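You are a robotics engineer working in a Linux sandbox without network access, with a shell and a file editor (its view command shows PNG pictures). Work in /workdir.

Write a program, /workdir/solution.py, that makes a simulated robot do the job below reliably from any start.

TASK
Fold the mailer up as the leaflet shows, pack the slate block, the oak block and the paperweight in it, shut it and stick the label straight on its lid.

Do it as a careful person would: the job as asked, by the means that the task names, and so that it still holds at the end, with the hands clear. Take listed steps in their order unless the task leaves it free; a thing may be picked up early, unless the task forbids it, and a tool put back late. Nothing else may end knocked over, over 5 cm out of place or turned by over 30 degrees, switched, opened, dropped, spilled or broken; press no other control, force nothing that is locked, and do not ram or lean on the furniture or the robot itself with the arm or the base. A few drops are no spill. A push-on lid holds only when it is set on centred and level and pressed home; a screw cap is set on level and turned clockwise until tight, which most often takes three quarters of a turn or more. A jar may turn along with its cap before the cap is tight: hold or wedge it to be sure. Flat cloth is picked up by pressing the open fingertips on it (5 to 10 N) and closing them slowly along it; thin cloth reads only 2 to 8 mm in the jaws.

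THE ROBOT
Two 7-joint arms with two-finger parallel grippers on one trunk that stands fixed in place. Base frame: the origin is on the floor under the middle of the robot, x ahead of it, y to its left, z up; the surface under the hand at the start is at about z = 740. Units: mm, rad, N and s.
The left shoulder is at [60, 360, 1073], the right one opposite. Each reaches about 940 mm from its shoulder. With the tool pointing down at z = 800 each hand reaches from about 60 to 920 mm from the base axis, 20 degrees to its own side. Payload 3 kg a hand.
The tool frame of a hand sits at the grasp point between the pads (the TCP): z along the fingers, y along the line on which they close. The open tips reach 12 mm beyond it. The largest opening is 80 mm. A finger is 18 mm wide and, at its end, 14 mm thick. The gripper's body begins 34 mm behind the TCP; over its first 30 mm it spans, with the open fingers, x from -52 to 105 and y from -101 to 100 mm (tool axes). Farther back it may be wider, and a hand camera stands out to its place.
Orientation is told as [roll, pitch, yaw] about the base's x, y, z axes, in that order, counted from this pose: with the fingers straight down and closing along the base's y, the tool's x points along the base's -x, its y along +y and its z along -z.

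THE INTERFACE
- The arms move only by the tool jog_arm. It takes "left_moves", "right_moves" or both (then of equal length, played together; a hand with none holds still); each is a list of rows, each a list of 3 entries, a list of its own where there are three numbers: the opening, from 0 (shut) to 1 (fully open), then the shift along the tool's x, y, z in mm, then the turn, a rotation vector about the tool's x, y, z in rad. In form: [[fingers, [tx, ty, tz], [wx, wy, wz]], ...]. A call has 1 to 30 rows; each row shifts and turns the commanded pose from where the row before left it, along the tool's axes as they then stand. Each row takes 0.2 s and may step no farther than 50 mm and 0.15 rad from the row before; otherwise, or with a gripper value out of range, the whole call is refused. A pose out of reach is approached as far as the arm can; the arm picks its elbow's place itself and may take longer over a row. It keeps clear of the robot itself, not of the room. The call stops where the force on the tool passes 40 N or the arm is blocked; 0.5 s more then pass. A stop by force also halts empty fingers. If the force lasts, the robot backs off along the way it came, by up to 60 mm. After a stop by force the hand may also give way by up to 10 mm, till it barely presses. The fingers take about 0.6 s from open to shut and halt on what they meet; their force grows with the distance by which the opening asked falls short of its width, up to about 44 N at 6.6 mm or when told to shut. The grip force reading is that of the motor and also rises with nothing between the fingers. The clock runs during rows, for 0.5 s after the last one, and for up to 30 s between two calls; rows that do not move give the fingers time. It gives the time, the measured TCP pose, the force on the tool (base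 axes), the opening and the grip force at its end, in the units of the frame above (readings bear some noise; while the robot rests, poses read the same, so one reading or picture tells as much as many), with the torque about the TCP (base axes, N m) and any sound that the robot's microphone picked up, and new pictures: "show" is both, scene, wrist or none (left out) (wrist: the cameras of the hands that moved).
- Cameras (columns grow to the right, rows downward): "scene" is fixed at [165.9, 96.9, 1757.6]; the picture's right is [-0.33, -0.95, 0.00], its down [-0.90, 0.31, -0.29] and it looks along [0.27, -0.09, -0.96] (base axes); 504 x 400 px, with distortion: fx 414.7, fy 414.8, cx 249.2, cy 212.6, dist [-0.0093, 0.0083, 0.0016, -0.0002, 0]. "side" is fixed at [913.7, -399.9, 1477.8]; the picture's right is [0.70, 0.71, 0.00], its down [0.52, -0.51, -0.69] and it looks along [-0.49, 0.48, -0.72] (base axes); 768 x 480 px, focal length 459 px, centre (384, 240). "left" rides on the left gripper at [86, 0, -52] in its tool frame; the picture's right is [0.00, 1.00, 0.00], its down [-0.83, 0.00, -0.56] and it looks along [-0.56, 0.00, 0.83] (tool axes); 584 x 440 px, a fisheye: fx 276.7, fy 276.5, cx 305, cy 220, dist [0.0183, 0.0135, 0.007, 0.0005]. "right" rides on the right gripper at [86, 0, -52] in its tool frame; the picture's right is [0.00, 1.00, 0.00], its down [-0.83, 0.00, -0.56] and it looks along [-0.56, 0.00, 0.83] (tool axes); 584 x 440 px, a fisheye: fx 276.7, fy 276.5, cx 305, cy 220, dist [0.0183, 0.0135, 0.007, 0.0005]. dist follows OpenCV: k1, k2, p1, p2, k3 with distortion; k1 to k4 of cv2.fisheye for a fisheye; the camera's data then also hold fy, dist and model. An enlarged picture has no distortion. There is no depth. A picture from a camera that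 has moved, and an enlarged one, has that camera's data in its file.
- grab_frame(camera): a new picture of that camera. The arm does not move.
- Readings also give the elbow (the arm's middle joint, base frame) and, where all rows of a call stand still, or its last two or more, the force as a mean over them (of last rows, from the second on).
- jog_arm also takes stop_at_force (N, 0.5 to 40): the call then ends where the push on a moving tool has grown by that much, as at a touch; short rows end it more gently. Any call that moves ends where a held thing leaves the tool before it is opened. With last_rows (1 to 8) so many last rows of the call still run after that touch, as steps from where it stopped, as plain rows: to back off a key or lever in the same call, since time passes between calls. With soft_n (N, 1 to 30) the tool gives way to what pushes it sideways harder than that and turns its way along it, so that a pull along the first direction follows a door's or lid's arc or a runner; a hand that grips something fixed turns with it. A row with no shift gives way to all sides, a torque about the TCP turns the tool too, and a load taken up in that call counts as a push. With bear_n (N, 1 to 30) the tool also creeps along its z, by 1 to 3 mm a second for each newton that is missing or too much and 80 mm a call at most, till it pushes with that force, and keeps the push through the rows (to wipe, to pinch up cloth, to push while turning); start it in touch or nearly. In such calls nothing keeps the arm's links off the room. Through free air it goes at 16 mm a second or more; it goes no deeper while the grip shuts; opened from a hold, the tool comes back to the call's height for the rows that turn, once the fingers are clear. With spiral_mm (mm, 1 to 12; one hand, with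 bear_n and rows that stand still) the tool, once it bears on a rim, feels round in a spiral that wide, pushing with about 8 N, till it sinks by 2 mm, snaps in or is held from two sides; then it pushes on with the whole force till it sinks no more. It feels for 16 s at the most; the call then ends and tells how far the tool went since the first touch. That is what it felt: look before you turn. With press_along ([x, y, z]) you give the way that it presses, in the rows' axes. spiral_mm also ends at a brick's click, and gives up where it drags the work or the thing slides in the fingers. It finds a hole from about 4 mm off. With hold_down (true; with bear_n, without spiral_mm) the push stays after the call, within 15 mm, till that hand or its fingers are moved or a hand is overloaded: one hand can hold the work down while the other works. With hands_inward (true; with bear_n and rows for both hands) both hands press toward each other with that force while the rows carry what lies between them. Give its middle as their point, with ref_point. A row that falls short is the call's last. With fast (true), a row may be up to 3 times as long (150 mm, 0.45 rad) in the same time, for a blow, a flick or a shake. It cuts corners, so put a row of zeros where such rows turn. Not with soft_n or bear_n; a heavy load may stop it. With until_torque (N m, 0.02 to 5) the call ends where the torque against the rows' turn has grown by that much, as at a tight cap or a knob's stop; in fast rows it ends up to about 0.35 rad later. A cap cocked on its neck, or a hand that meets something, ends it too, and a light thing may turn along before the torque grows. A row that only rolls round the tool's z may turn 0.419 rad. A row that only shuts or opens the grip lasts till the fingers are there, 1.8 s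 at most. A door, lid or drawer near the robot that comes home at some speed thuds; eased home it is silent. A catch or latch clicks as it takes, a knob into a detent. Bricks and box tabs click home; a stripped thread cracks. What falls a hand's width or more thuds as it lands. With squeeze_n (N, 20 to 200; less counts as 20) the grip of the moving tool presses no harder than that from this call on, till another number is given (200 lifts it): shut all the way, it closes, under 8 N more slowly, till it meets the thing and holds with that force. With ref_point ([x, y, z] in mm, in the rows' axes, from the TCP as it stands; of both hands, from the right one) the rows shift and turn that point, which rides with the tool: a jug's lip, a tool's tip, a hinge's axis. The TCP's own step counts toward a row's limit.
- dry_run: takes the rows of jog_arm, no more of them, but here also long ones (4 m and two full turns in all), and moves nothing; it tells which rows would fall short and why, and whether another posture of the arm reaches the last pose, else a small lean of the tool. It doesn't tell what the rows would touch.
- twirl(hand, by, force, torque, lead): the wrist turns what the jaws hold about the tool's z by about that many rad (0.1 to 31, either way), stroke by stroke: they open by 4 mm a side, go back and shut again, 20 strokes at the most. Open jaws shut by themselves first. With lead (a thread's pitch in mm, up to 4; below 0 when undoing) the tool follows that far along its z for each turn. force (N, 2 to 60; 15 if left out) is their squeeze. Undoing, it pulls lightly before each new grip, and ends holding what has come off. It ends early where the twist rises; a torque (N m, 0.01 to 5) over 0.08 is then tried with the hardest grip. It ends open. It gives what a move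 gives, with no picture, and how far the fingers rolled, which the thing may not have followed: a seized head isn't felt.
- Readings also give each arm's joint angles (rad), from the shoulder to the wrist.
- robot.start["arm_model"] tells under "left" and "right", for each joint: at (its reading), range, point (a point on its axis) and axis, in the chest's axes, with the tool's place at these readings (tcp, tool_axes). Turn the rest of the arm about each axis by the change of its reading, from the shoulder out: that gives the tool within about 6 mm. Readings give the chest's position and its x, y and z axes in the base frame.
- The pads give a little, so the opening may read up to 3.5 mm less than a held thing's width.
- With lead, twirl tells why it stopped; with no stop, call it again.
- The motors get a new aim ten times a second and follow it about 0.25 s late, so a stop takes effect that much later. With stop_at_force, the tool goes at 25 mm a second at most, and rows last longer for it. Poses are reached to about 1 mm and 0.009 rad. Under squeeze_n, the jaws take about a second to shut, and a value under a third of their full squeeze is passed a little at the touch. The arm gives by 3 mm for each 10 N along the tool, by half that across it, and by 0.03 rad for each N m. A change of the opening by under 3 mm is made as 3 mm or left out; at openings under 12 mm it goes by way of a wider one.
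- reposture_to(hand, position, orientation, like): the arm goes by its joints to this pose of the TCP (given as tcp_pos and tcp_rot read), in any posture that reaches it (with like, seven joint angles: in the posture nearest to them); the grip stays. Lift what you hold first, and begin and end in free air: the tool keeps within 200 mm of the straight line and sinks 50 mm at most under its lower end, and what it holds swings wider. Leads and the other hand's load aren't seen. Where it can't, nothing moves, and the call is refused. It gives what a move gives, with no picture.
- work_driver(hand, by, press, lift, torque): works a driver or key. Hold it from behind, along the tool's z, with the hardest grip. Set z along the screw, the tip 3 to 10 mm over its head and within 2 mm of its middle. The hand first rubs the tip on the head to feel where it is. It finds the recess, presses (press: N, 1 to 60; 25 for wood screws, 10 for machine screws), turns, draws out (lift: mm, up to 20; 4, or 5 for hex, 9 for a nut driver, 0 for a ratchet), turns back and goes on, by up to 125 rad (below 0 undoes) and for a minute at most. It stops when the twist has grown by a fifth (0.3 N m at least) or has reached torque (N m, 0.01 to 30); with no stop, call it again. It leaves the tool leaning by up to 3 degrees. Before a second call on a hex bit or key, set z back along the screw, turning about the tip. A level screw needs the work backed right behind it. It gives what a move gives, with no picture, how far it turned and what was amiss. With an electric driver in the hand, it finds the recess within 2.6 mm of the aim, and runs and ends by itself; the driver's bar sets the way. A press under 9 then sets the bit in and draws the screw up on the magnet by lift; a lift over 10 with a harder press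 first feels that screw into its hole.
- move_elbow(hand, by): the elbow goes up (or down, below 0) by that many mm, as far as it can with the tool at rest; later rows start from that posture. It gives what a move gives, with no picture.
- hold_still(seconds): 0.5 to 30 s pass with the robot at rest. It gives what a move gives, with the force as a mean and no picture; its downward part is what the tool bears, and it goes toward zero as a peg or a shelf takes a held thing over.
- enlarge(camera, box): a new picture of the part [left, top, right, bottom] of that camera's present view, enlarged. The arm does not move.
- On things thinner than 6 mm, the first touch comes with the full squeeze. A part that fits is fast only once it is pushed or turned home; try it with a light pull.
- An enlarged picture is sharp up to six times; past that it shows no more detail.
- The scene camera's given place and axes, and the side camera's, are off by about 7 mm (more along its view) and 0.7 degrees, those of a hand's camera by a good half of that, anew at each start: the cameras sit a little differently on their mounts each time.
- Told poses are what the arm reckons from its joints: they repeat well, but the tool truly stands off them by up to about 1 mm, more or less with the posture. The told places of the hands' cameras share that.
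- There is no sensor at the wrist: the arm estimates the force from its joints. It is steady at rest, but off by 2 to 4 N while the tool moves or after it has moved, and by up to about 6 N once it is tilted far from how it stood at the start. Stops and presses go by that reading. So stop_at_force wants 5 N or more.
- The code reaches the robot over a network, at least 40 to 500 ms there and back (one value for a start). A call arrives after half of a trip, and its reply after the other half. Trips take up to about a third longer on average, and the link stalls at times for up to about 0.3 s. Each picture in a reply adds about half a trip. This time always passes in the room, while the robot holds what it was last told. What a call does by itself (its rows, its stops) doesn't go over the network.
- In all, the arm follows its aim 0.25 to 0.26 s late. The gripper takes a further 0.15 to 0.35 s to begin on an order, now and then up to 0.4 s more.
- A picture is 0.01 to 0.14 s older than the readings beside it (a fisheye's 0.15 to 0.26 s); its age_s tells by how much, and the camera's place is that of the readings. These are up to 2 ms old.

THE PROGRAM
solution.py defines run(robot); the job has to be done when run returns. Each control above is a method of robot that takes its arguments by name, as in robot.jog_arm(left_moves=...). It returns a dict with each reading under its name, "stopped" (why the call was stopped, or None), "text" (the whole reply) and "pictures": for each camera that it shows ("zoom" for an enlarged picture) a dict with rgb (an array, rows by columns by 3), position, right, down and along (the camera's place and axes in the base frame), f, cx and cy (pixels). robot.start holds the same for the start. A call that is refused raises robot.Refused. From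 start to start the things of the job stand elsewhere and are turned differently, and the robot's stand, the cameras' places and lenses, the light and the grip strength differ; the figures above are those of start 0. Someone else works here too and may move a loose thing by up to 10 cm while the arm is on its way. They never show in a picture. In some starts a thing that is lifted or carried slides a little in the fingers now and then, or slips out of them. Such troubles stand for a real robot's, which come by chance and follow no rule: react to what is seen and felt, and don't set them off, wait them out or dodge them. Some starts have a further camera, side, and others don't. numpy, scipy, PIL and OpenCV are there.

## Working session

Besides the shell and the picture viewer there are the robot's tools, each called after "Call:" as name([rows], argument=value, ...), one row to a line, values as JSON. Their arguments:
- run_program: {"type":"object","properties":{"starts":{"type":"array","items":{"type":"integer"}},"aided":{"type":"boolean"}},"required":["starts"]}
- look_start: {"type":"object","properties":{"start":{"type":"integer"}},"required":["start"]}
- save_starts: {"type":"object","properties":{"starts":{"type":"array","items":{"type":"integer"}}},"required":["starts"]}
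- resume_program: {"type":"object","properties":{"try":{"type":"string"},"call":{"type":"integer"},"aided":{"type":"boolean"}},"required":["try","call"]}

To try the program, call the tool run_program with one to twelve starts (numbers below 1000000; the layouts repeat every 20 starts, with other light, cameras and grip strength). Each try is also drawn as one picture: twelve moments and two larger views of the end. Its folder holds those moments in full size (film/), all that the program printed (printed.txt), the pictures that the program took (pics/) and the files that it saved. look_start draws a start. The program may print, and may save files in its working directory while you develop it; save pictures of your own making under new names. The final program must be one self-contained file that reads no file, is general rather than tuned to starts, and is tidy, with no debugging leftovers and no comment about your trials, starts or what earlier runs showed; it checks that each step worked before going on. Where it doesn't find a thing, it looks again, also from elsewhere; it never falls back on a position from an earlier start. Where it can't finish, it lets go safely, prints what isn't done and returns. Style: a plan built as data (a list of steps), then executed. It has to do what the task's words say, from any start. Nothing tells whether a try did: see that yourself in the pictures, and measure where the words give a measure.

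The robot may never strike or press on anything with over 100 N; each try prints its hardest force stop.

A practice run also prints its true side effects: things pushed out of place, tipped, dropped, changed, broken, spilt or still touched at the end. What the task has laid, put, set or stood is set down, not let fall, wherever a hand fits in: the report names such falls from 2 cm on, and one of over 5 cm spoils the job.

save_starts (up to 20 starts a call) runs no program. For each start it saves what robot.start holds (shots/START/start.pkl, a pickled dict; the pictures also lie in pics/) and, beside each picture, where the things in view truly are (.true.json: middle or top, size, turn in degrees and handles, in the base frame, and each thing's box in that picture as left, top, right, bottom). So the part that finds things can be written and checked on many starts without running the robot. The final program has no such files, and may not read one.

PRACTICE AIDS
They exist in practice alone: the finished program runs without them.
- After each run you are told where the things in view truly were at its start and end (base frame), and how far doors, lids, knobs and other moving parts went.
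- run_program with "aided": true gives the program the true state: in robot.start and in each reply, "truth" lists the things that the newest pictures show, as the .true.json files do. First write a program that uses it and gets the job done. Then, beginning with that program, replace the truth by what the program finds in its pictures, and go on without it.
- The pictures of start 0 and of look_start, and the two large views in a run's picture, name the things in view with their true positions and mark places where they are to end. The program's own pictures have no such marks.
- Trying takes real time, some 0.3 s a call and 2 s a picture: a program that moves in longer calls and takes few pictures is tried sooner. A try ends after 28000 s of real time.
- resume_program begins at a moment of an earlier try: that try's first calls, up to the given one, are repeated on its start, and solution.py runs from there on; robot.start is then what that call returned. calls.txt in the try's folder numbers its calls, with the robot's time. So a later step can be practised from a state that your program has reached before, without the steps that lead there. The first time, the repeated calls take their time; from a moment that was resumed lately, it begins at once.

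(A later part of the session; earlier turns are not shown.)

Call:
resume_program(try="053_start8", call=213, aided=true)

```text
start 8: the program ran to its end; ended at 504 s after 17 calls; force stops 0; side effects: gift mailer lid is still touched; gift mailer flap is still touched; picture: runs/054_start8/film.png
truly, at the start (base frame, mm): mailer middle [555.0, 78.0, 741.0], turned -90.0 degrees; slate block middle [777.0, -94.0, 748.0], turned -9.0 degrees; mailer inside top [559.0, 78.0, 743.0], turned -90.0 degrees; oak block middle [777.0, -162.0, 748.0], turned 4.0 degrees; paperweight middle [607.0, -241.0, 749.0], turned -11.0 degrees; label middle [692.0, 383.0, 815.0], turned -107.0 degrees; mailer left front ear middle [473.0, 191.0, 741.0], turned to -0.0 degrees (shut 90.0, open 0.0); mailer left outer wall middle [556.0, 205.0, 741.0], turned to -0.0 degrees (shut 90.0, open 0.0); mailer left wall top middle [556.0, 242.0, 741.0], turned to -0.0 degrees (shut 90.0, open 0.0); mailer left inner wall middle [557.0, 278.0, 741.0], turned to -0.0 degrees (shut 90.0, open 0.0); mailer front wall middle [471.0, 78.0, 741.0], turned to 0.0 degrees (shut 90.0, open 0.0); mailer left back ear middle [640.0, 190.0, 741.0], turned to 0.0 degrees (shut 90.0, open 0.0); mailer back wall middle [640.0, 77.0, 741.0], turned to -0.0 degrees (shut 90.0, open 0.0); mailer right inner wall middle [554.0, -122.0, 741.0], turned to -0.0 degrees (shut 90.0, open 0.0); mailer right wall top middle [554.0, -86.0, 741.0], turned to -0.0 degrees (shut 90.0, open 0.0); mailer right outer wall middle [554.0, -49.0, 741.0], turned to -0.0 degrees (shut 90.0, open 0.0)
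truly, at the end (base frame, mm): mailer middle [469.0, 21.0, 741.0], turned -95.0 degrees; slate block middle [777.0, -94.0, 748.0], turned -9.0 degrees; mailer inside top [473.0, 21.0, 743.0], turned -95.0 degrees; oak block middle [777.0, -162.0, 748.0], turned 4.0 degrees; paperweight middle [607.0, -241.0, 749.0], turned -11.0 degrees; label middle [692.0, 383.0, 815.0], turned -107.0 degrees; mailer lid middle [475.0, 21.0, 832.0], turned to 60.9 degrees (shut 90.0, open 0.0); mailer tuck flap middle [420.0, 26.0, 827.0], turned to 96.3 degrees (shut 90.0, open 0.0); mailer front wall middle [417.0, 26.0, 775.0], turned to 89.3 degrees (shut 90.0, open 0.0); mailer right lid wing middle [456.0, -60.0, 810.0], turned to 88.6 degrees (shut 90.0, open 0.0); mailer back wall middle [519.0, 17.0, 775.0], turned to 91.1 degrees (shut 90.0, open 0.0); mailer left wall top middle [477.0, 111.0, 808.0], turned to 94.2 degrees (shut 90.0, open 0.0); mailer right wall top middle [460.0, -68.0, 808.0], turned to 94.3 degrees (shut 90.0, open 0.0); mailer left inner wall middle [477.0, 107.0, 775.0], turned to 85.2 degrees (shut 90.0, open 0.0); mailer right inner wall middle [461.0, -65.0, 775.0], turned to 85.1 degrees (shut 90.0, open 0.0); mailer left front ear middle [448.0, 114.0, 774.0], turned to 89.5 degrees (shut 90.0, open 0.0)
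truly, parts that move: mailer left front ear turns from 90 (shut) to 0 (open) degrees: -0 at the start, -0 to 90 on the way, 89.5 at the end; mailer left outer wall turns from 90 (shut) to 0 (open) degrees: -0 at the start, -0 to 90.1 on the way, 89.6 at the end; mailer left wall top turns from 90 (shut) to 0 (open) degrees: -0 at the start, -0 to 94.9 on the way, 94.2 at the end; mailer left inner wall turns from 90 (shut) to 0 (open) degrees: -0 at the start, -0 to 88.5 on the way, 85.2 at the end; mailer front wall turns from 90 (shut) to 0 (open) degrees: 0 at the start, 0 to 89.6 on the way, 89.3 at the end; mailer left back ear turns from 90 (shut) to 0 (open) degrees: 0 at the start, 0 to 89.7 on the way, 89.5 at the end; mailer back wall turns from 90 (shut) to 0 (open) degrees: -0 at the start, -0 to 91.1 on the way, 91.1 at the end; mailer right inner wall turns from 90 (shut) to 0 (open) degrees: -0 at the start, -0 to 94.7 on the way, 85.1 at the end
off t=471 [lBe=90 lFe=90 lI=85 lLw=88 lO=90 lT=94 rI=85 rLw=88 rO=90 rT=94] m[489  20 741],-95.0,0 l[0 2 2] r[ 0 -1  0]
wings in t=474 [lBe=90 lFe=90 lI=85 lLw=88 lO=90 lT=94 rI=85 rLw=88 rO=90 rT=94] m[489  20 741],-95.0,0 l[0 1 3] r[ 0 -1  1]
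   q l[2.0, 0.5, -1.7, 2.5, 0.7, 0.8, -1.9] r[-1.5, 0.5, 1.8, 2.5, -0.7, 0.9, -0.6]
astride t=480 [B=90 F=90 K=104 L=36 lI=85 lLw=88 lT=94 rI=85 rLw=88 rT=94] m[489  20 741],-95.0,0 l[-1  1  3] r[-1 -3  1]
corner 38 105 62 t=481 [B=90 F=90 K=107 L=37 lI=85 lLw=88 lT=94 rI=85 rLw=88 rT=94] m[489  20 741],-95.0,0 l[0 0 3] r[-1 -2  1]
corner 44 115 53 t=482 [B=90 F=90 K=119 L=40 lI=85 lLw=88 lT=94 rI=85 rLw=88 rT=94] m[487  20 741],-95.0,0 l[0 0 3] r[-1 -3  0]
corner 50 120 51 t=484 [B=90 F=90 K=126 L=44 lI=85 lLw=88 lT=94 rI=85 rLw=88 rT=94] m[487  20 741],-95.0,0 l[0 0 3] r[-1 -3 -2]
corner 56 120 50 t=485 [B=90 F=90 K=125 L=48 lI=85 lLw=88 lT=94 rI=85 rLw=88 rT=94] m[486  20 741],-95.0,0 l[0 1 3] r[-1 -2 -4]
corner 62 114 53 t=487 [B=91 F=90 K=124 L=53 lI=85 lLw=88 lT=94 rI=85 rLw=88 rT=94] m[485  20 741],-95.0,0 l[0 1 3] r[ 0 -3 -3]
press 66 t=489 [B=91 F=90 K=104 L=48 lI=85 lLw=88 lT=94 rI=85 rLw=88 rT=94] m[472  22 742],-95.0,0 l[0 1 3] r[ 0 -2  0]
press 74 t=490 [B=91 F=90 K=104 L=54 lI=85 lLw=88 lT=94 rI=85 rLw=88 rT=94] m[472  22 741],-95.0,0 l[0 0 3] r[ 0 -3 -8]
press 82 t=491 [B=91 F=90 K=104 L=54 lI=85 lLw=88 lT=94 rI=85 rLw=88 rT=94] m[472  22 741],-95.0,0 l[0 1 3] r[ -2  -4 -19]
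press 90 t=492 [B=91 F=88 K=102 L=54 lI=85 lLw=88 lT=94 rI=85 rLw=88 rT=94] m[472  22 741],-95.0,0 l[0 0 3] r[ -4  -5 -30]
press 94 t=493 [B=91 F=88 K=102 L=54 lI=85 lLw=88 lT=94 rI=85 rLw=88 rT=94] m[472  22 741],-95.0,0 l[0 0 3] r[ -4  -5 -35]
held t=502 [B=91 F=88 K=102 L=54 lI=85 lLw=88 lT=94 rI=85 rLw=88 rT=94] m[472  22 741],-95.0,0 l[0 0 3] r[ -4  -4 -34]
STOP 503.7 stopped in row 6 (right hand): the held thing left the tool; the commanded pose is now the measured one
ABORT t=504 [B=91 F=89 K=96 L=61 lI=85 lLw=89 lT=94 rI=85 rLw=89 rT=94] m[469  21 741],-95.0,0 l[0 1 4] r[ 0 -2 -2]
   q l[1.9, 0.4, -1.8, 2.5, 0.6, 0.8, -2.0] r[-0.1, 0.6, 0.9, 2.2, -0.8, 0.7, -0.2]
```

```bash
cd /workdir && ls . src tmp | head -200
```

```text
.:
chk.py
exp.sh
fake.py
kin.py
lib.py
pics
runs
shots
solution.py
src
start0
tmp
vis0.py

src:
10_geo.py
15_model.py
20_arms.py

tmp:
a.png
b.png
base.py
d1.py
d2.py
d3.py
d4.py
d5.py
d6.py
d7.py
d8.py
d9.py
dev.py
e1.py
e10.py
e11.py
e12.py
e13.py
e14.py
e15.py
e16.py
e17.py
e18.py
e19.py
e2.py
e20.py
e21.py
e22.py
e23.py
e24.py
e25.py
e26.py
e27.py
e28.py
e29.py
e3.py
e30.py
e31.py
e32.py
e33.py
e34.py
e35.py
e4.py
e5.py
e6.py
e7.py
e8.py
e9.py
ears.py
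flap.py
g.py
geo.py
k1.py
k2.py
layouts.py
lid.py
m.py
rect.npy
rect.py
sheet.py
sheet0.png
sheet1.png
```

```bash
cd /workdir && cat src/10_geo.py src/15_model.py src/20_arms.py exp.sh
```

```text
import cv2
import numpy as np
from scipy.optimize import least_squares
from scipy.spatial.transform import Rotation

X, Y, Z = np.eye(3)
HANDS = ('left', 'right')


def unit(v):
    v = np.asarray(v, float)
    return v / np.linalg.norm(v)


def rot(axis, degrees):
    return Rotation.from_rotvec(unit(axis) * np.radians(degrees)).as_matrix()


def vec(*v):
    return np.array(v, float)


DOWN = np.diag([-1., 1., -1.])


def attitude(camera, lean=0., towards=0., roll=0.):
    """Tool axes of a hand that points down with its camera at the bearing `camera`, then has
    its wrist leant by `lean` towards the bearing `towards` (degrees, counted from x to y)."""
    return rot(rot(Z, towards) @ Y, lean) @ rot(Z, camera + 180 + roll) @ DOWN


# ---------------------------------------------------------------- the mailer
# Its frame: x along the long walls, y towards the lid, z up from the table.

BOARD = 3.


def mirrored(half):
    return half + [(-x, y) for x, y in half[::-1]]


def make_panels():
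    """name: (parent, a point on the crease, the crease's axis, the outline on the flat blank)"""
    panels = {
        'floor': (None, (0, 0), X, mirrored([(93.3, -51.5), (93.3, 51.5)])),
        'front': ('floor', (0, -51.5), -X,
                  mirrored([(90, -51.5), (90, -118.3), (11, -118.3), (9, -112.5), (4, -108.3)])),
        'back': ('floor', (0, 51.5), X, mirrored([(90, 51.5), (90, 118.3)])),
        'lid': ('back', (0, 118.3), X, mirrored([(82, 118.3), (82, 218)])),
        'tuck': ('lid', (0, 218), X, mirrored([(77.5, 218), (77.5, 260), (74, 270), (62, 279), (53, 280)])),
    }
    ear = [(90, 54.7), (132.5, 54.7), (137.5, 59.5), (137.5, 100), (112, 115), (90, 115.5)]
    wing = [(82, 121), (96, 126), (108, 132), (119, 141), (130, 153), (140, 165.5), (140, 192), (82, 213)]
    for s in (1, -1):
        def add(name, parent, crease, outline):
            panels[name, s] = (parent, (s * crease, 0), -s * Y, [(s * x, y) for x, y in outline])
        add('front ear', 'front', 90, [(x, -y) for x, y in ear])
        add('back ear', 'back', 90, ear)
        add('outer', 'floor', 93.3, [(93.3, -53), (160.3, -53), (160.3, 53), (93.3, 53)])
        add('rim', ('outer', s), 160.3, [(160.3, -50), (167.1, -50), (167.1, 50), (160.3, 50)])
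        add('inner', ('rim', s), 167.1, [(167.1, -48.5), (232.5, -45.3), (232.5, 45.3), (167.1, 48.5)])
        add('wing', 'lid', 82, wing)
    return panels


PANELS = make_panels()


def panel_frame(name, angles):
    """(R, t) that takes points of the flat blank on this panel to where they are once folded."""
    parent, point, axis, _ = PANELS[name]
    if parent is None:
        return np.eye(3), np.zeros(3)
    R, t = panel_frame(parent, angles)
    turn, pivot = rot(axis, angles.get(name, 0.)), vec(*point, BOARD / 2)
    return R @ turn, t + R @ (pivot - turn @ pivot)


def on_panel(name, angles, x, y, z=0.):
    R, t = panel_frame(name, angles)
    return t + R @ vec(x, y, z)


# ---------------------------------------------------------------- the fingers

FULL = 80.


def fingertip(opening, finger):
    """Middle and corners of a finger's end in the tool frame; finger is +1 or -1, or 0 for both."""
    ys = (finger * opening / 2, finger * (opening / 2 + 14)) if finger else (-opening / 2 - 14, opening / 2 + 14)
    corners = np.array([(x, y, 12.) for x in (-8.7, 8.7) for y in ys])
    return corners.mean(0), corners


def tip_at(point, push, R, opening=0., finger=0):
    """The hand's pose whose fingertip touches, at `point`, a face that it pushes along `push`."""
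    middle, corners = fingertip(opening, finger)
    reach = ((corners - middle) @ R.T @ push).max()
    return point - reach * push - R @ middle, R, opening


def finger_towards(R, direction):
    return 1 if R[:, 1] @ direction > 0 else -1


def push_edge(edge, outward, push, R, depth, opening=0., finger=0, press=0.):
    """The pose that pushes a panel from behind, the fingertip `depth` past its free edge."""
    z = R[:, 2]
    if z @ push >= 0:
        return tip_at(edge - depth * outward + press * push, push, R, opening, finger)
    across = unit(np.cross(z, np.cross(outward, push)))
    return tip_at(edge + depth * z + press * across, across, R, opening, finger)


# ---------------------------------------------------------------- a model of the arms

def turn_matrix(axis, angle):
    K = np.array([[0, -axis[2], axis[1]], [axis[2], 0, -axis[0]], [-axis[1], axis[0], 0]])
    return np.eye(3) + np.sin(angle) * K + (1 - np.cos(angle)) * K @ K


class Linkage:
    """Tells which posture an arm takes along a path, and where its links then are."""

    def __init__(self, start, hand):
        model, chest = start['arm_model'][hand], vec(*start['chest position'])
        self.at, self.range = np.array(model['at']), np.array(model['range'])
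        self.points = np.array(model['point']) + chest
        self.axes = np.array([unit(a) for a in model['axis']])
        self.tcp, self.tool = np.array(model['tcp']) + chest, np.array(model['tool_axes']).T

    def forward(self, q):
        R, t, points, axes = np.eye(3), np.zeros(3), [], []
        for point, axis, change in zip(self.points, self.axes, q - self.at):
            points.append(R @ point + t)
            axes.append(R @ axis)
            turn = turn_matrix(axes[-1], change)
            R, t = turn @ R, turn @ (t - points[-1]) + points[-1]
        return R @ self.tcp + t, R @ self.tool, np.array(points), np.array(axes)

    def follow(self, q, p, R):
        """The joints after the least change that takes the tool to a pose nearby."""
        for _ in range(3):
            tcp, tool, points, axes = self.forward(q)
            off = R @ tool.T
            error = np.r_[(p - tcp) / 300, vec(off[2, 1] - off[1, 2], off[0, 2] - off[2, 0], off[1, 0] - off[0, 1]) / 2]
            J = np.vstack([np.cross(axes, tcp - points).T / 300, axes.T])
            q = q + J.T @ np.linalg.solve(J @ J.T + 1e-3 * np.eye(6), error)
        return q

    def slack(self, q):
        """How far the joints are from their ends, and the elbow from being straight (rad)."""
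        return min((q - self.range[:, 0]).min(), (self.range[:, 1] - q).min(), q[3] - .62)

    def balls(self, q):
        """Rows of x, y, z and radius that cover the arm from its elbow on."""
        tcp, tool, points, axes = self.forward(q)
        (x, y, z), elbow, wrist, hub = tool.T, points[3], points[4], axes[5]
        back = axes[4] * np.sign(axes[4] @ (elbow - wrist))
        rods = [(elbow - 55 * axes[3], elbow + 55 * axes[3], 58, 3), (wrist + 210 * back, elbow, 60, 4),
                (wrist + 90 * hub + 30 * back, wrist + 50 * hub + 200 * back, 36, 5), (wrist, wrist + 80 * hub, 52, 3),
                (wrist, tcp - 207 * z, 48, 3), (tcp - 245 * z, tcp - 140 * z, 46, 4),
                (tcp - 62 * z - 75 * y, tcp - 62 * z + 75 * y, 28, 7), (tcp - 60 * z + 93 * x, tcp - 100 * z + 35 * x, 18, 4),
                (tcp - 62 * z - 32 * x, tcp - 62 * z, 22, 2)]
        return np.vstack([np.c_[np.linspace(a, b, count), np.full(count, r)] for a, b, r, count in rods])


def gap_between(a, b):
    return (np.linalg.norm(a[:, None, :3] - b[None, :, :3], axis=2) - a[:, None, 3] - b[None, :, 3]).min()


# ---------------------------------------------------------------- moving the arms

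class Arms:
    """Moves by waypoints (position, tool axes, opening in mm), given in the base frame."""

    def __init__(self, robot):
        self.robot, self.last = robot, robot.start
        self.aim = {h: (*self.pose(h), FULL if self.width(h) > 78 else self.width(h)) for h in HANDS}

    def pose(self, hand):
        R = Rotation.from_euler('xyz', self.last[hand + '_tcp_rot']).as_matrix() @ DOWN
        return vec(*self.last[hand + '_tcp_pos']), R

    def force(self, hand):
        return vec(*self.last[hand + '_wrist_force'])

    def width(self, hand):
        return self.last[hand + '_gripper_width']

    def miss(self, hand):
        return self.pose(hand)[0] - self.aim[hand][0]

    def take_pose_as_aim(self, hand):
        self.aim[hand] = (*self.pose(hand), self.aim[hand][2])

    def rows(self, paths, step, turn):
        """Rows for jog_arm, and the aim that each of them leaves, for both hands in step."""
        rows, aims, now = {h: [] for h in paths}, {h: [] for h in paths}, dict(self.aim)
        for i in range(max(map(len, paths.values()))):
            goals, count = {}, 1
            for h, path in paths.items():
                given = (*path[min(i, len(path) - 1)], None, None)
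                p, R, opening = (now[h][k] if given[k] is None else given[k] for k in range(3))
                twist = Rotation.from_matrix(now[h][1].T @ R).as_rotvec()
                goals[h] = p - now[h][0], twist, opening
                count = max(count, int(np.ceil(max(np.linalg.norm(goals[h][0]) / step,
                                                   np.linalg.norm(twist) / turn) - 1e-6)))
            for h, (shift, twist, opening) in goals.items():
                for _ in range(count):
                    p, R, _ = now[h]
                    rows[h].append([float(np.clip(opening / FULL, 0, 1)), (R.T @ shift / count).tolist(),
                                    (twist / count).tolist()])
                    now[h] = p + shift / count, R @ Rotation.from_rotvec(twist / count).as_matrix(), opening
                    aims[h].append(now[h])
        return rows, aims

    def go(self, paths, step=45., turn=.145, **options):
        """Plays the waypoints of one hand or both, `step` mm a row. Returns why it stopped, or None."""
        paths = {h: p if isinstance(p, list) else [p] for h, p in paths.items()}
        rows, aims = self.rows(paths, step, turn)
        total = len(rows[next(iter(rows))])
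        for first in range(0, total, 30):
            end = min(first + 30, total)
            self.last = self.robot.jog_arm(**{h + '_moves': rows[h][first:end] for h in rows}, **options)
            for h in rows:
                self.aim[h] = aims[h][end - 1]
            self.note()
            if self.last['stopped']:
                for h in rows:
                    self.take_pose_as_aim(h)
                return self.last['stopped']
        return None

    def note(self):
        pass

    def wait(self, seconds):
        self.last = self.robot.hold_still(seconds=seconds)
#!/bin/bash
cat /workdir/src/10_geo.py /workdir/src/15_model.py /workdir/src/20_arms.py /workdir/tmp/dev.py "$@" > /workdir/solution.py
```

```bash
cd /workdir && cat tmp/base.py tmp/ears.py tmp/flap.py
```

```text
TABLE = 740.
class Abort(Exception): pass
def sh(w, *d): return (w[0] + vec(*d), *w[1:])
HAND = {1: 'right', -1: 'left'}
def bearing(R):
    """The camera's bearing once the hand is stood upright, within the wrist's range."""
    axis = np.cross(R[:, 2], -Z)
    if np.linalg.norm(axis) > 1e-6:
        R = rot(axis, np.degrees(np.arccos(np.clip(-R[2, 2], -1, 1)))) @ R
    return (np.degrees(np.arctan2(R[1, 0], R[0, 0])) + 45) % 360 - 45
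class Job:
    def __init__(s, robot):
        s.arms = Arms(robot); s.robot = robot; s.locate(); s.safe = 150
    def locate(s):
        m = things(s.arms.last)['mailer']; s.c = vec(*m['centre'][:2], TABLE); s.Rm = rot(Z, m['yaw']); s.yaw = m['yaw']
    def W(s, w):
        p, R, o = (*w, None, None)[:3]
        return (None if p is None else s.c + s.Rm @ p, None if R is None else s.Rm @ R, o)
    def M(s, w): return s.Rm.T @ (w[0] - s.c), s.Rm.T @ w[1], w[2]
    def go(s, paths, step=45., **kw):
        r = s.arms.go({h: [s.W(w) for w in (p if isinstance(p, list) else [p])] for h, p in paths.items()}, step, **kw)
        if 'out of reach' in s.arms.last['text'] or (r and 'as much as was asked' not in r): s.log('ABORT'); s.q(); raise Abort()
        return r
    def aim(s, h): return s.M(s.arms.aim[h])
    def at(s, h): return s.Rm.T @ (s.arms.pose(h)[0] - s.c)
    def push(s, h): return -s.Rm.T @ s.arms.force(h)
    def log(s, t):
        a = s.arms; m = things(a.last).get('mailer', {})
        print(f"{t} t={a.last['t']:.0f} [{ang(a.last)}] m{np.round(m.get('centre', [0])).astype(int)},{m.get('yaw')},{m.get('tilt')}", *(f"{h[0]}{np.round(s.push(h)).astype(int)}" for h in HANDS))
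    def q(s): print('   q', *(f"{h[0]}{np.round(s.arms.last[h + '_joint angles'], 1).tolist()}" for h in HANDS))
    def route(s, h, w, safe=None):
        p, R, o = s.aim(h); top = s.safe if safe is None else safe
        a, b = vec(*p[:2], max(p[2], top)), vec(*w[0][:2], max(w[0][2], top))
        b0, b1 = bearing(s.Rm @ R), bearing(s.Rm @ w[1])
        mid = [((a + b) / 2, s.Rm.T @ attitude((b0 + b1) / 2), w[2])] if abs(b1 - b0) > 120 else []
        return [(a, R, o), *mid, (b, w[1], w[2]), w]
    def travel(s, h, w, safe=None): s.go({h: s.route(h, w, safe)})
    def routes(s, goals):
        R = {h: s.route(h, w) for h, w in goals.items()}; n = max(map(len, R.values()))
        return {h: r[:1] * (n - len(r)) + r for h, r in R.items()}
    def home(s, *hands):
        s.go(s.routes({h: s.M((vec(480, 340 if h == 'left' else -280, 1040), attitude(180), FULL)) for h in hands or HANDS}))
    def reaches(s, paths):
        R = s.routes({h: p[0] for h, p in paths.items()})
        rows, _ = s.arms.rows({h: [s.W(w) for w in R[h] + p[1:]] for h, p in paths.items()}, 3000, 3.2)
        return 'every row is in reach' in s.robot.dry_run(**{h + '_moves': r for h, r in rows.items()})['text']
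    def touch(s, h, w, reach=7):
        """Comes down on what is under the pose w; gives how much higher it is than thought."""
        s.go({h: sh(w, 0, 0, -reach)}, 2.5, stop_at_force=5)
        return s.at(h)[2] - w[0][2]
    def press(s, h, n, along=-Z, rate=2.8):
        f0 = s.push(h) @ along
        for _ in range(3):
            lack = n - s.push(h) @ along
            if lack < 3: break
            s.go({h: sh(s.aim(h), *(along * min(lack / rate, 7)))}, 2)
def run(robot):
    try: main(Job(robot))
    except Abort: pass

def corner_at(point, R, inward):
    f = -finger_towards(R, inward)
    return point - R @ vec(np.sign(R[:, 0] @ inward) * 8.6, f * 40, 12), R, FULL
def floor_hold(x, turn): return tip_at(vec(x, 28, 3), -Z, attitude(-90 + turn, 33, 90 + turn), FULL)
def pairs(j):
    order = [('right', 'left', 1), ('right', 'left', -1), ('left', 'right', -1), ('left', 'right', 1)]
    return order if (j.yaw + 270) % 360 > 130 else order[2:] + order[:2]
def front1(j, N=12, P=24):
    j.home()
    def E(al, pr, m): return corner_at(on_panel('front', {'front': al}, 78 * m, -118.3 + pr, 0), attitude(-90 + 25 * m), Y)
    L, H, m, d = next((L, H, m, d) for L, H, m in pairs(j) for d in (0, 25, -25) if j.reaches({L: [E(0, -10, m), E(40, 10, m)], H: [floor_hold(30 * m, d)]}))
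    print(L, m, d); hold = floor_hold(30 * m, d)
    j.go(j.routes({L: sh(E(0, -10, m), 0, 0, 6), H: sh(hold, 0, 0, 6)}))
    dz = j.touch(L, E(0, -10, m)); j.go({L: sh(E(0, -10, m), 0, 0, dz + 3)})
    dh = j.touch(H, hold); j.press(H, P)
    Q = lambda al, pr: sh(E(al, pr, m), 0, 0, dz + .4)
    j.go({L: [Q(0, -8), Q(0, -3)]}, 3); f0 = j.push(L); j.log(f'dz {dz:.1f} {dh:.1f}')
    pr = 6; j.go({L: Q(0, pr)}, 1.5); n = (j.push(L) - f0)[1]; j.log(f'N={n:.1f}')
    pr = float(np.clip(pr + (N - n) / 1.3, 5, 16)); j.go({L: Q(0, pr)}, 1.5); j.log(f'pr={pr:.1f}')
    for al in (12, 24, 32, 40):
        j.go({L: [Q(x, pr) for x in (al - 4, al)]}, 3); j.log(al)
    j.go({L: [Q(30, pr - 2), Q(20, pr - 4), Q(14, 2), Q(14, -12), sh(Q(14, -12), 0, 0, 30)]}, 4); j.log('rest')
    j.go({H: sh(j.aim(H), 0, 0, 18)}, 4); j.locate()
def front2(j):
    j.home()
    def F(al, m, g, pr=None):
        R = attitude(-90 + m * g * np.interp(al, [90, 141], [25, 12]), 8, -90); A = {'front': al}; Rp, _ = panel_frame('front', A)
        x = 80 if g > 0 else np.interp(al, [40, 100], [35, 72])
        pr = np.interp(al, [30, 70, 90], [6, 4, 1.5]) if pr is None else pr
        return push_edge(on_panel('front', A, m * x, -118.3), -Rp[:, 1], Rp[:, 2], R, np.interp(al, [8, 14, 40, 80], [5, 8, 8, 12]), FULL, finger_towards(R, -X * m), pr)
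    L, H, m, g, d = next((L, H, m, g, d) for L, H, m in pairs(j) for g in (1, -1) for d in (0, 25) if j.reaches({L: [F(a, m, g) for a in (8, 50, 90, 141)], H: [floor_hold(-40 * m, d * m)]}))
    print(L, m, g, d); hold = floor_hold(-40 * m, d * m); G = lambda al, pr=None: F(al, m, g, pr)
    j.go(j.routes({L: sh(G(8, -10), 0, 0, 6), H: sh(hold, 0, 0, 6)}))
    j.touch(H, hold); j.press(H, 20)
    j.go({L: [G(8, -10), G(8)]}, 3); j.log('pre')
    j.go({L: [G(x) for x in (14, 22, 30)]}, 4); j.log(30)
    j.go({L: [G(x) for x in (40, 50, 60)]}, 6); j.log(60)
    j.go({L: [G(x) for x in range(70, 131, 10)]}, 10); j.log(130)
    j.go({L: G(141)}, 4); j.arms.wait(8); j.log(141)
    j.go({L: [G(x) for x in range(125, 64, -15)] + [sh(G(65), 0, -10, 0), sh(G(65), 0, -10, 60)]}, 14)
    j.go({H: sh(j.aim(H), 0, 0, 18)}, 4); j.log('front done'); j.locate()

def pinch(s, wall=80, lean=0, x=45, depth=20, opening=30):
    """Takes the front wall from above, the camera and the lean towards the side s."""
    A = {'front': wall}
    R = rot(X, 90 - wall) @ attitude(90 - 90 * s, lean, 90 - 90 * s)
    return on_panel('front', A, s * x, -118.3 + depth, 1.5), R, opening
def back_off(w, d): return (w[0] - d * w[1][:, 2], *w[1:])
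def take(j, h, w):
    j.travel(h, back_off(w, 50)); j.go({h: w}, 15); j.go({h: (None, None, 0)}, squeeze_n=200)
def drag(j, h, x, y, yaw):
    w = j.aim(h); c0, y0 = j.c, j.yaw; dy = (yaw - y0 + 180) % 360 - 180; P = []
    for k in np.linspace(0, 1, 6):
        j.c = c0 + k * (vec(x, y, TABLE) - c0); j.Rm = rot(Z, y0 + k * dy); P.append(j.W(sh(w, 0, 0, 2)))
    j.yaw = yaw
    j.go({h: [j.M(p) for p in P] + [w]}, 15, turn=.07); j.log('dragged')
def release(j, h):
    j.go({h: (None, None, 30)}); j.go({h: back_off(j.aim(h), 50)}, 20)

def flap_hold(s, x=180, lean=20): return tip_at(vec(s * x, 0, 3), -Z, attitude(90 - 90 * s, lean, 90 - 90 * s), 66)
def tilt(w, deg, up):
    p = vec(0, -51.5, 1.5); Q = rot(X, deg)
    return p + Q @ (w[0] - p) + up * Z, Q @ w[1], 0
def rod(al, k=1, out=0, s=-1):
    R = attitude(-90, np.interp(al, [15, 60, 120], [56, 50, 40]), 90 - 90 * s); A = {'back': al, 'lid': k * 10, 'tuck': k * 2}
    f = finger_towards(R, s * X); push = panel_frame('tuck', A)[0][:, 2]
    corners = np.array([(x, y, z) for x in (-8.7, 8.7) for y in (0, f * 14) for z in (0, 22)]) @ R.T
    e = on_panel('tuck', A, s * (77.5 + out - np.interp(al, [60, 110], [0, 6])), np.interp(al, [30, 70, 120], [245, 258, 250]))
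    return e - (corners @ push).max() * push - R @ vec(0, f * 40, -10), R, FULL
def back4(j, L='left', H='right', s=1, top=139):
    w = pinch(1, x=30, depth=20); take(j, H, w); j.log('pinched'); drag(j, H, 460, 0, -90)
    j.go({H: [tilt(w, 5, 30), tilt(w, 42, 40)]}, 15, turn=.1)
    j.go({L: j.route(L, sh(rod(13, 0, 55), 0, 0, 0), 170)})
    j.go({L: rod(13, 0)}, 15); j.log('under')
    j.go({H: [tilt(w, 25, 25), tilt(w, 0, 0)]}, 15, turn=.1); release(j, H); j.log('released')
    hold = tip_at(vec(45, 0, 3), -Z, attitude(-90, 14, 90), 50)
    j.travel(H, sh(hold, 0, 0, 25), 110); j.go({H: sh(hold, 0, 0, 6)}, 6); j.touch(H, hold); j.press(H, 16); j.log('held')
    j.go({L: [rod(x) for x in (10, 16, 25, 35, 45, 55, 66)]}, 18); j.log(66)
    j.go({L: [rod(50, .6), rod(38, .3), rod(28, .1)]}, 25); j.log('rest')
    hold = flap_hold(s, 175)
    j.go({H: sh(j.aim(H), 0, 0, 18)}, 4); j.travel(H, sh(hold, 0, 0, 6), 110); j.touch(H, hold); j.press(H, 18); j.log('flap held')
    for al in (50, 70, 90, 110, 130):
        j.go({L: [rod(al - 10, min(1, (al - 30) / 40)), rod(al, min(1, (al - 20) / 40))]}, 18); j.log(al)
    j.go({L: rod(top)}, 8); j.arms.wait(8); j.log(top); j.q()
    j.go({L: [rod(x, (x - 75) / 60) for x in range(130, 70, -10)] + [rod(70, 0), rod(70, 0, 70)]}, 25); j.log('back done')
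    j.go({H: sh(j.aim(H), 0, 0, 18)}, 4); j.locate(); j.safe = 270
def ear_pose(s, x, y, opening, z=18, lean=54, yaw=0):
    b = 90 - 90 * s + s * yaw; R = attitude(b + 180, lean, b)
    return vec(s * x, y, z) - 12 * R[:, 2], R, opening
def hook(s, side, b, r, opening, yaw=0):
    """Open jaws: the outer finger's pad pushes the ear. Shut jaws: their tip does."""
    R = ear_pose(s, 0, 0, 0, yaw=yaw)[1]; c, n = np.cos(np.radians(b)), np.sin(np.radians(b))
    point = vec(s * (90 + r * c + 1.5 * n), side * (52 - r * n + 1.5 * c), 18)
    return tip_at(point, vec(-s * n, -side * c, 0), R, opening, finger_towards(R, side * Y) if opening else 0)
def ears(j, B, s):
    first = ear_pose(s, 118, 27, 72)
    j.travel(B, sh(first, s * 45, 0, 10), 270); j.go({B: first}, 15); j.log('at ear')
    Hb = lambda b, r: hook(s, 1, b, r, np.interp(b, [0, 30, 50, 70], [66, 52, 36, 30]), np.interp(b, [30, 90], [0, 22]))
    j.go({B: [Hb(b, r) for b, r in ((0, 26), (30, 28), (50, 32), (70, 35), (92, 34))]}, 8); j.log('hooked')
    j.go({B: [Hb(65, 37), Hb(40, 38), sh(Hb(35, 38), s * 40, 0, 0)]}, 15); j.log('left')
    Hf = lambda b, r: hook(s, -1, b, r, 0)
    j.go({B: [sh(Hf(0, 26), s * 45, -20, 0), sh(Hf(0, 26), 0, -20, 0)]}, 25)
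    j.go({B: [Hf(b, r) for b, r in ((0, 26), (30, 28), (50, 30), (70, 32), (90, 30))]}, 8); j.log('hooked')
    j.go({B: [Hf(65, 32), Hf(38, 34), sh(Hf(35, 34), s * 35, 0, 0)]}, 15); j.log('left')
    j.go({B: ear_pose(s, 150, 2, 70)}, 20)
    for x, o in ((118, 70), (112, 50), (100, 30), (85, 20), (72, 20), (72, 40), (69, 56)):
        j.go({B: ear_pose(s, x, 0, o)}, 8); j.log(f'push {x} {o}')
    j.arms.wait(8); j.log('held')
    j.go({B: ear_pose(s, 72, 0, 20)}); j.go({B: ear_pose(s, 135, 0, 20)}, 15); j.log('ears done')
def side_angles(s, a, rho):
    r1 = min(rho * .55, 90)
    return {('outer', s): a, ('rim', s): r1, ('inner', s): rho - r1}
def support(R, points, push): return (np.array(points, float) @ R.T @ push).max() * push
def scoop(s, a, k=1, out=0, y=-20):
    """The outer finger's pad under the side flap's end."""
    R = attitude(-90, np.interp(a, [30, 80], [40, 22]), 90 - 90 * s); f = finger_towards(R, s * X)
    A = side_angles(s, a, 14 * k); push = panel_frame(('inner', s), A)[0][:, 2]
    e = on_panel(('inner', s), A, s * 232.5, y) + s * out * X
    return e - support(R, [(0, 0, 0), (0, 0, 18)], push) - R @ vec(0, f * 40, -6), R, FULL
def roll(s, a, rho, opening=52, y=-22, gap=0):
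    """The inner finger's tip on the inner wall."""
    R = attitude(-90, np.interp(rho, [0, 90, 135], [20, 12, 0]), 90 - 90 * s); f = finger_towards(R, -s * X)
    A = side_angles(s, a, rho); push = panel_frame(('inner', s), A)[0][:, 2]
    if rho < 20:
        e = on_panel(('inner', s), A, s * 232.5, y); depth = 22
        return e - support(R, [(0, 0, 0), (0, -f * 5.5, depth)], push) - R @ vec(0, f * (opening / 2 + 19.5), 12 - depth) - gap * push, R, opening
    return tip_at(on_panel(('inner', s), A, s * (167.1 + np.interp(rho, [20, 90, 135], [43, 47, 56])), y) - gap * push, push, R, opening, f)
def straddle(s, opening, z=41, y=-22):
    return vec(s * min(95.5 - opening / 2, 90), y, z), attitude(-90), opening
def raise_flap(j, B, H, s):
    w = j.aim(H)
    j.go({B: ear_pose(s, 175, 0, 20, 90)}, 30)
    j.go({H: tilt(w, 20, 40), B: sh(scoop(s, 10, 0, 40), 0, 0, 90)}, 25); j.log('lifted')
    j.go({B: [scoop(s, 10, 0, 40), scoop(s, 10, 0)]}, 15); j.log('under')
    j.go({H: w}, 10, turn=.07); j.log('down')
    j.go({B: [scoop(s, 12, .5)] + [scoop(s, a) for a in (18, 30, 45, 60, 80)]}, 12); j.log('raised')
    j.go({B: [scoop(s, 60, .6), scoop(s, 40, 0), scoop(s, 30, 0), scoop(s, 30, 0, 35), sh(scoop(s, 30, 0, 35), 0, 0, 50)]}, 20); j.log('left')
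def roll_in(j, B, s):
    j.go({B: [sh(roll(s, 38, 0), s * 20, 0, 50), sh(roll(s, 38, 0), s * 20, 0, 0)]}, 25)
    j.go({B: [roll(s, a, r) for a, r in ((38, 0), (50, 6), (70, 12), (90, 15), (90, 30), (90, 50))]}, 10); j.log('roll 50')
    j.go({B: [roll(s, 90, r) for r in (70, 90, 110, 128)]}, 8); j.log('roll 128')
    j.go({B: [straddle(s, o) for o in (52, 52, 42, 42, 32, 32, 22, 22)]}, 5); j.log('straddle')
    j.go({B: [straddle(s, 0, 39)] * 4}, 5, squeeze_n=200); j.log(f'shut {j.arms.width(B)}')
    j.go({B: straddle(s, 0, 29)}, 2); j.log(f'down {j.at(B)}')
    j.go({B: (None, None, 24)}); j.log(f'open {j.at(B)}')
    j.go({B: sh(j.aim(B), 0, 0, -3)}, 1); j.log(f'palm {j.at(B)}')
    j.go({B: sh(j.aim(B), 0, 0, 80)}, 15); j.log('free')
def tuck_grip(al, x=-45, depth=20, opening=40):
    A = {'back': al}; R = rot(X, al - 90) @ attitude(180, 0, 180)
    return on_panel('tuck', A, x, 280 - depth, 1.5), R, opening
```

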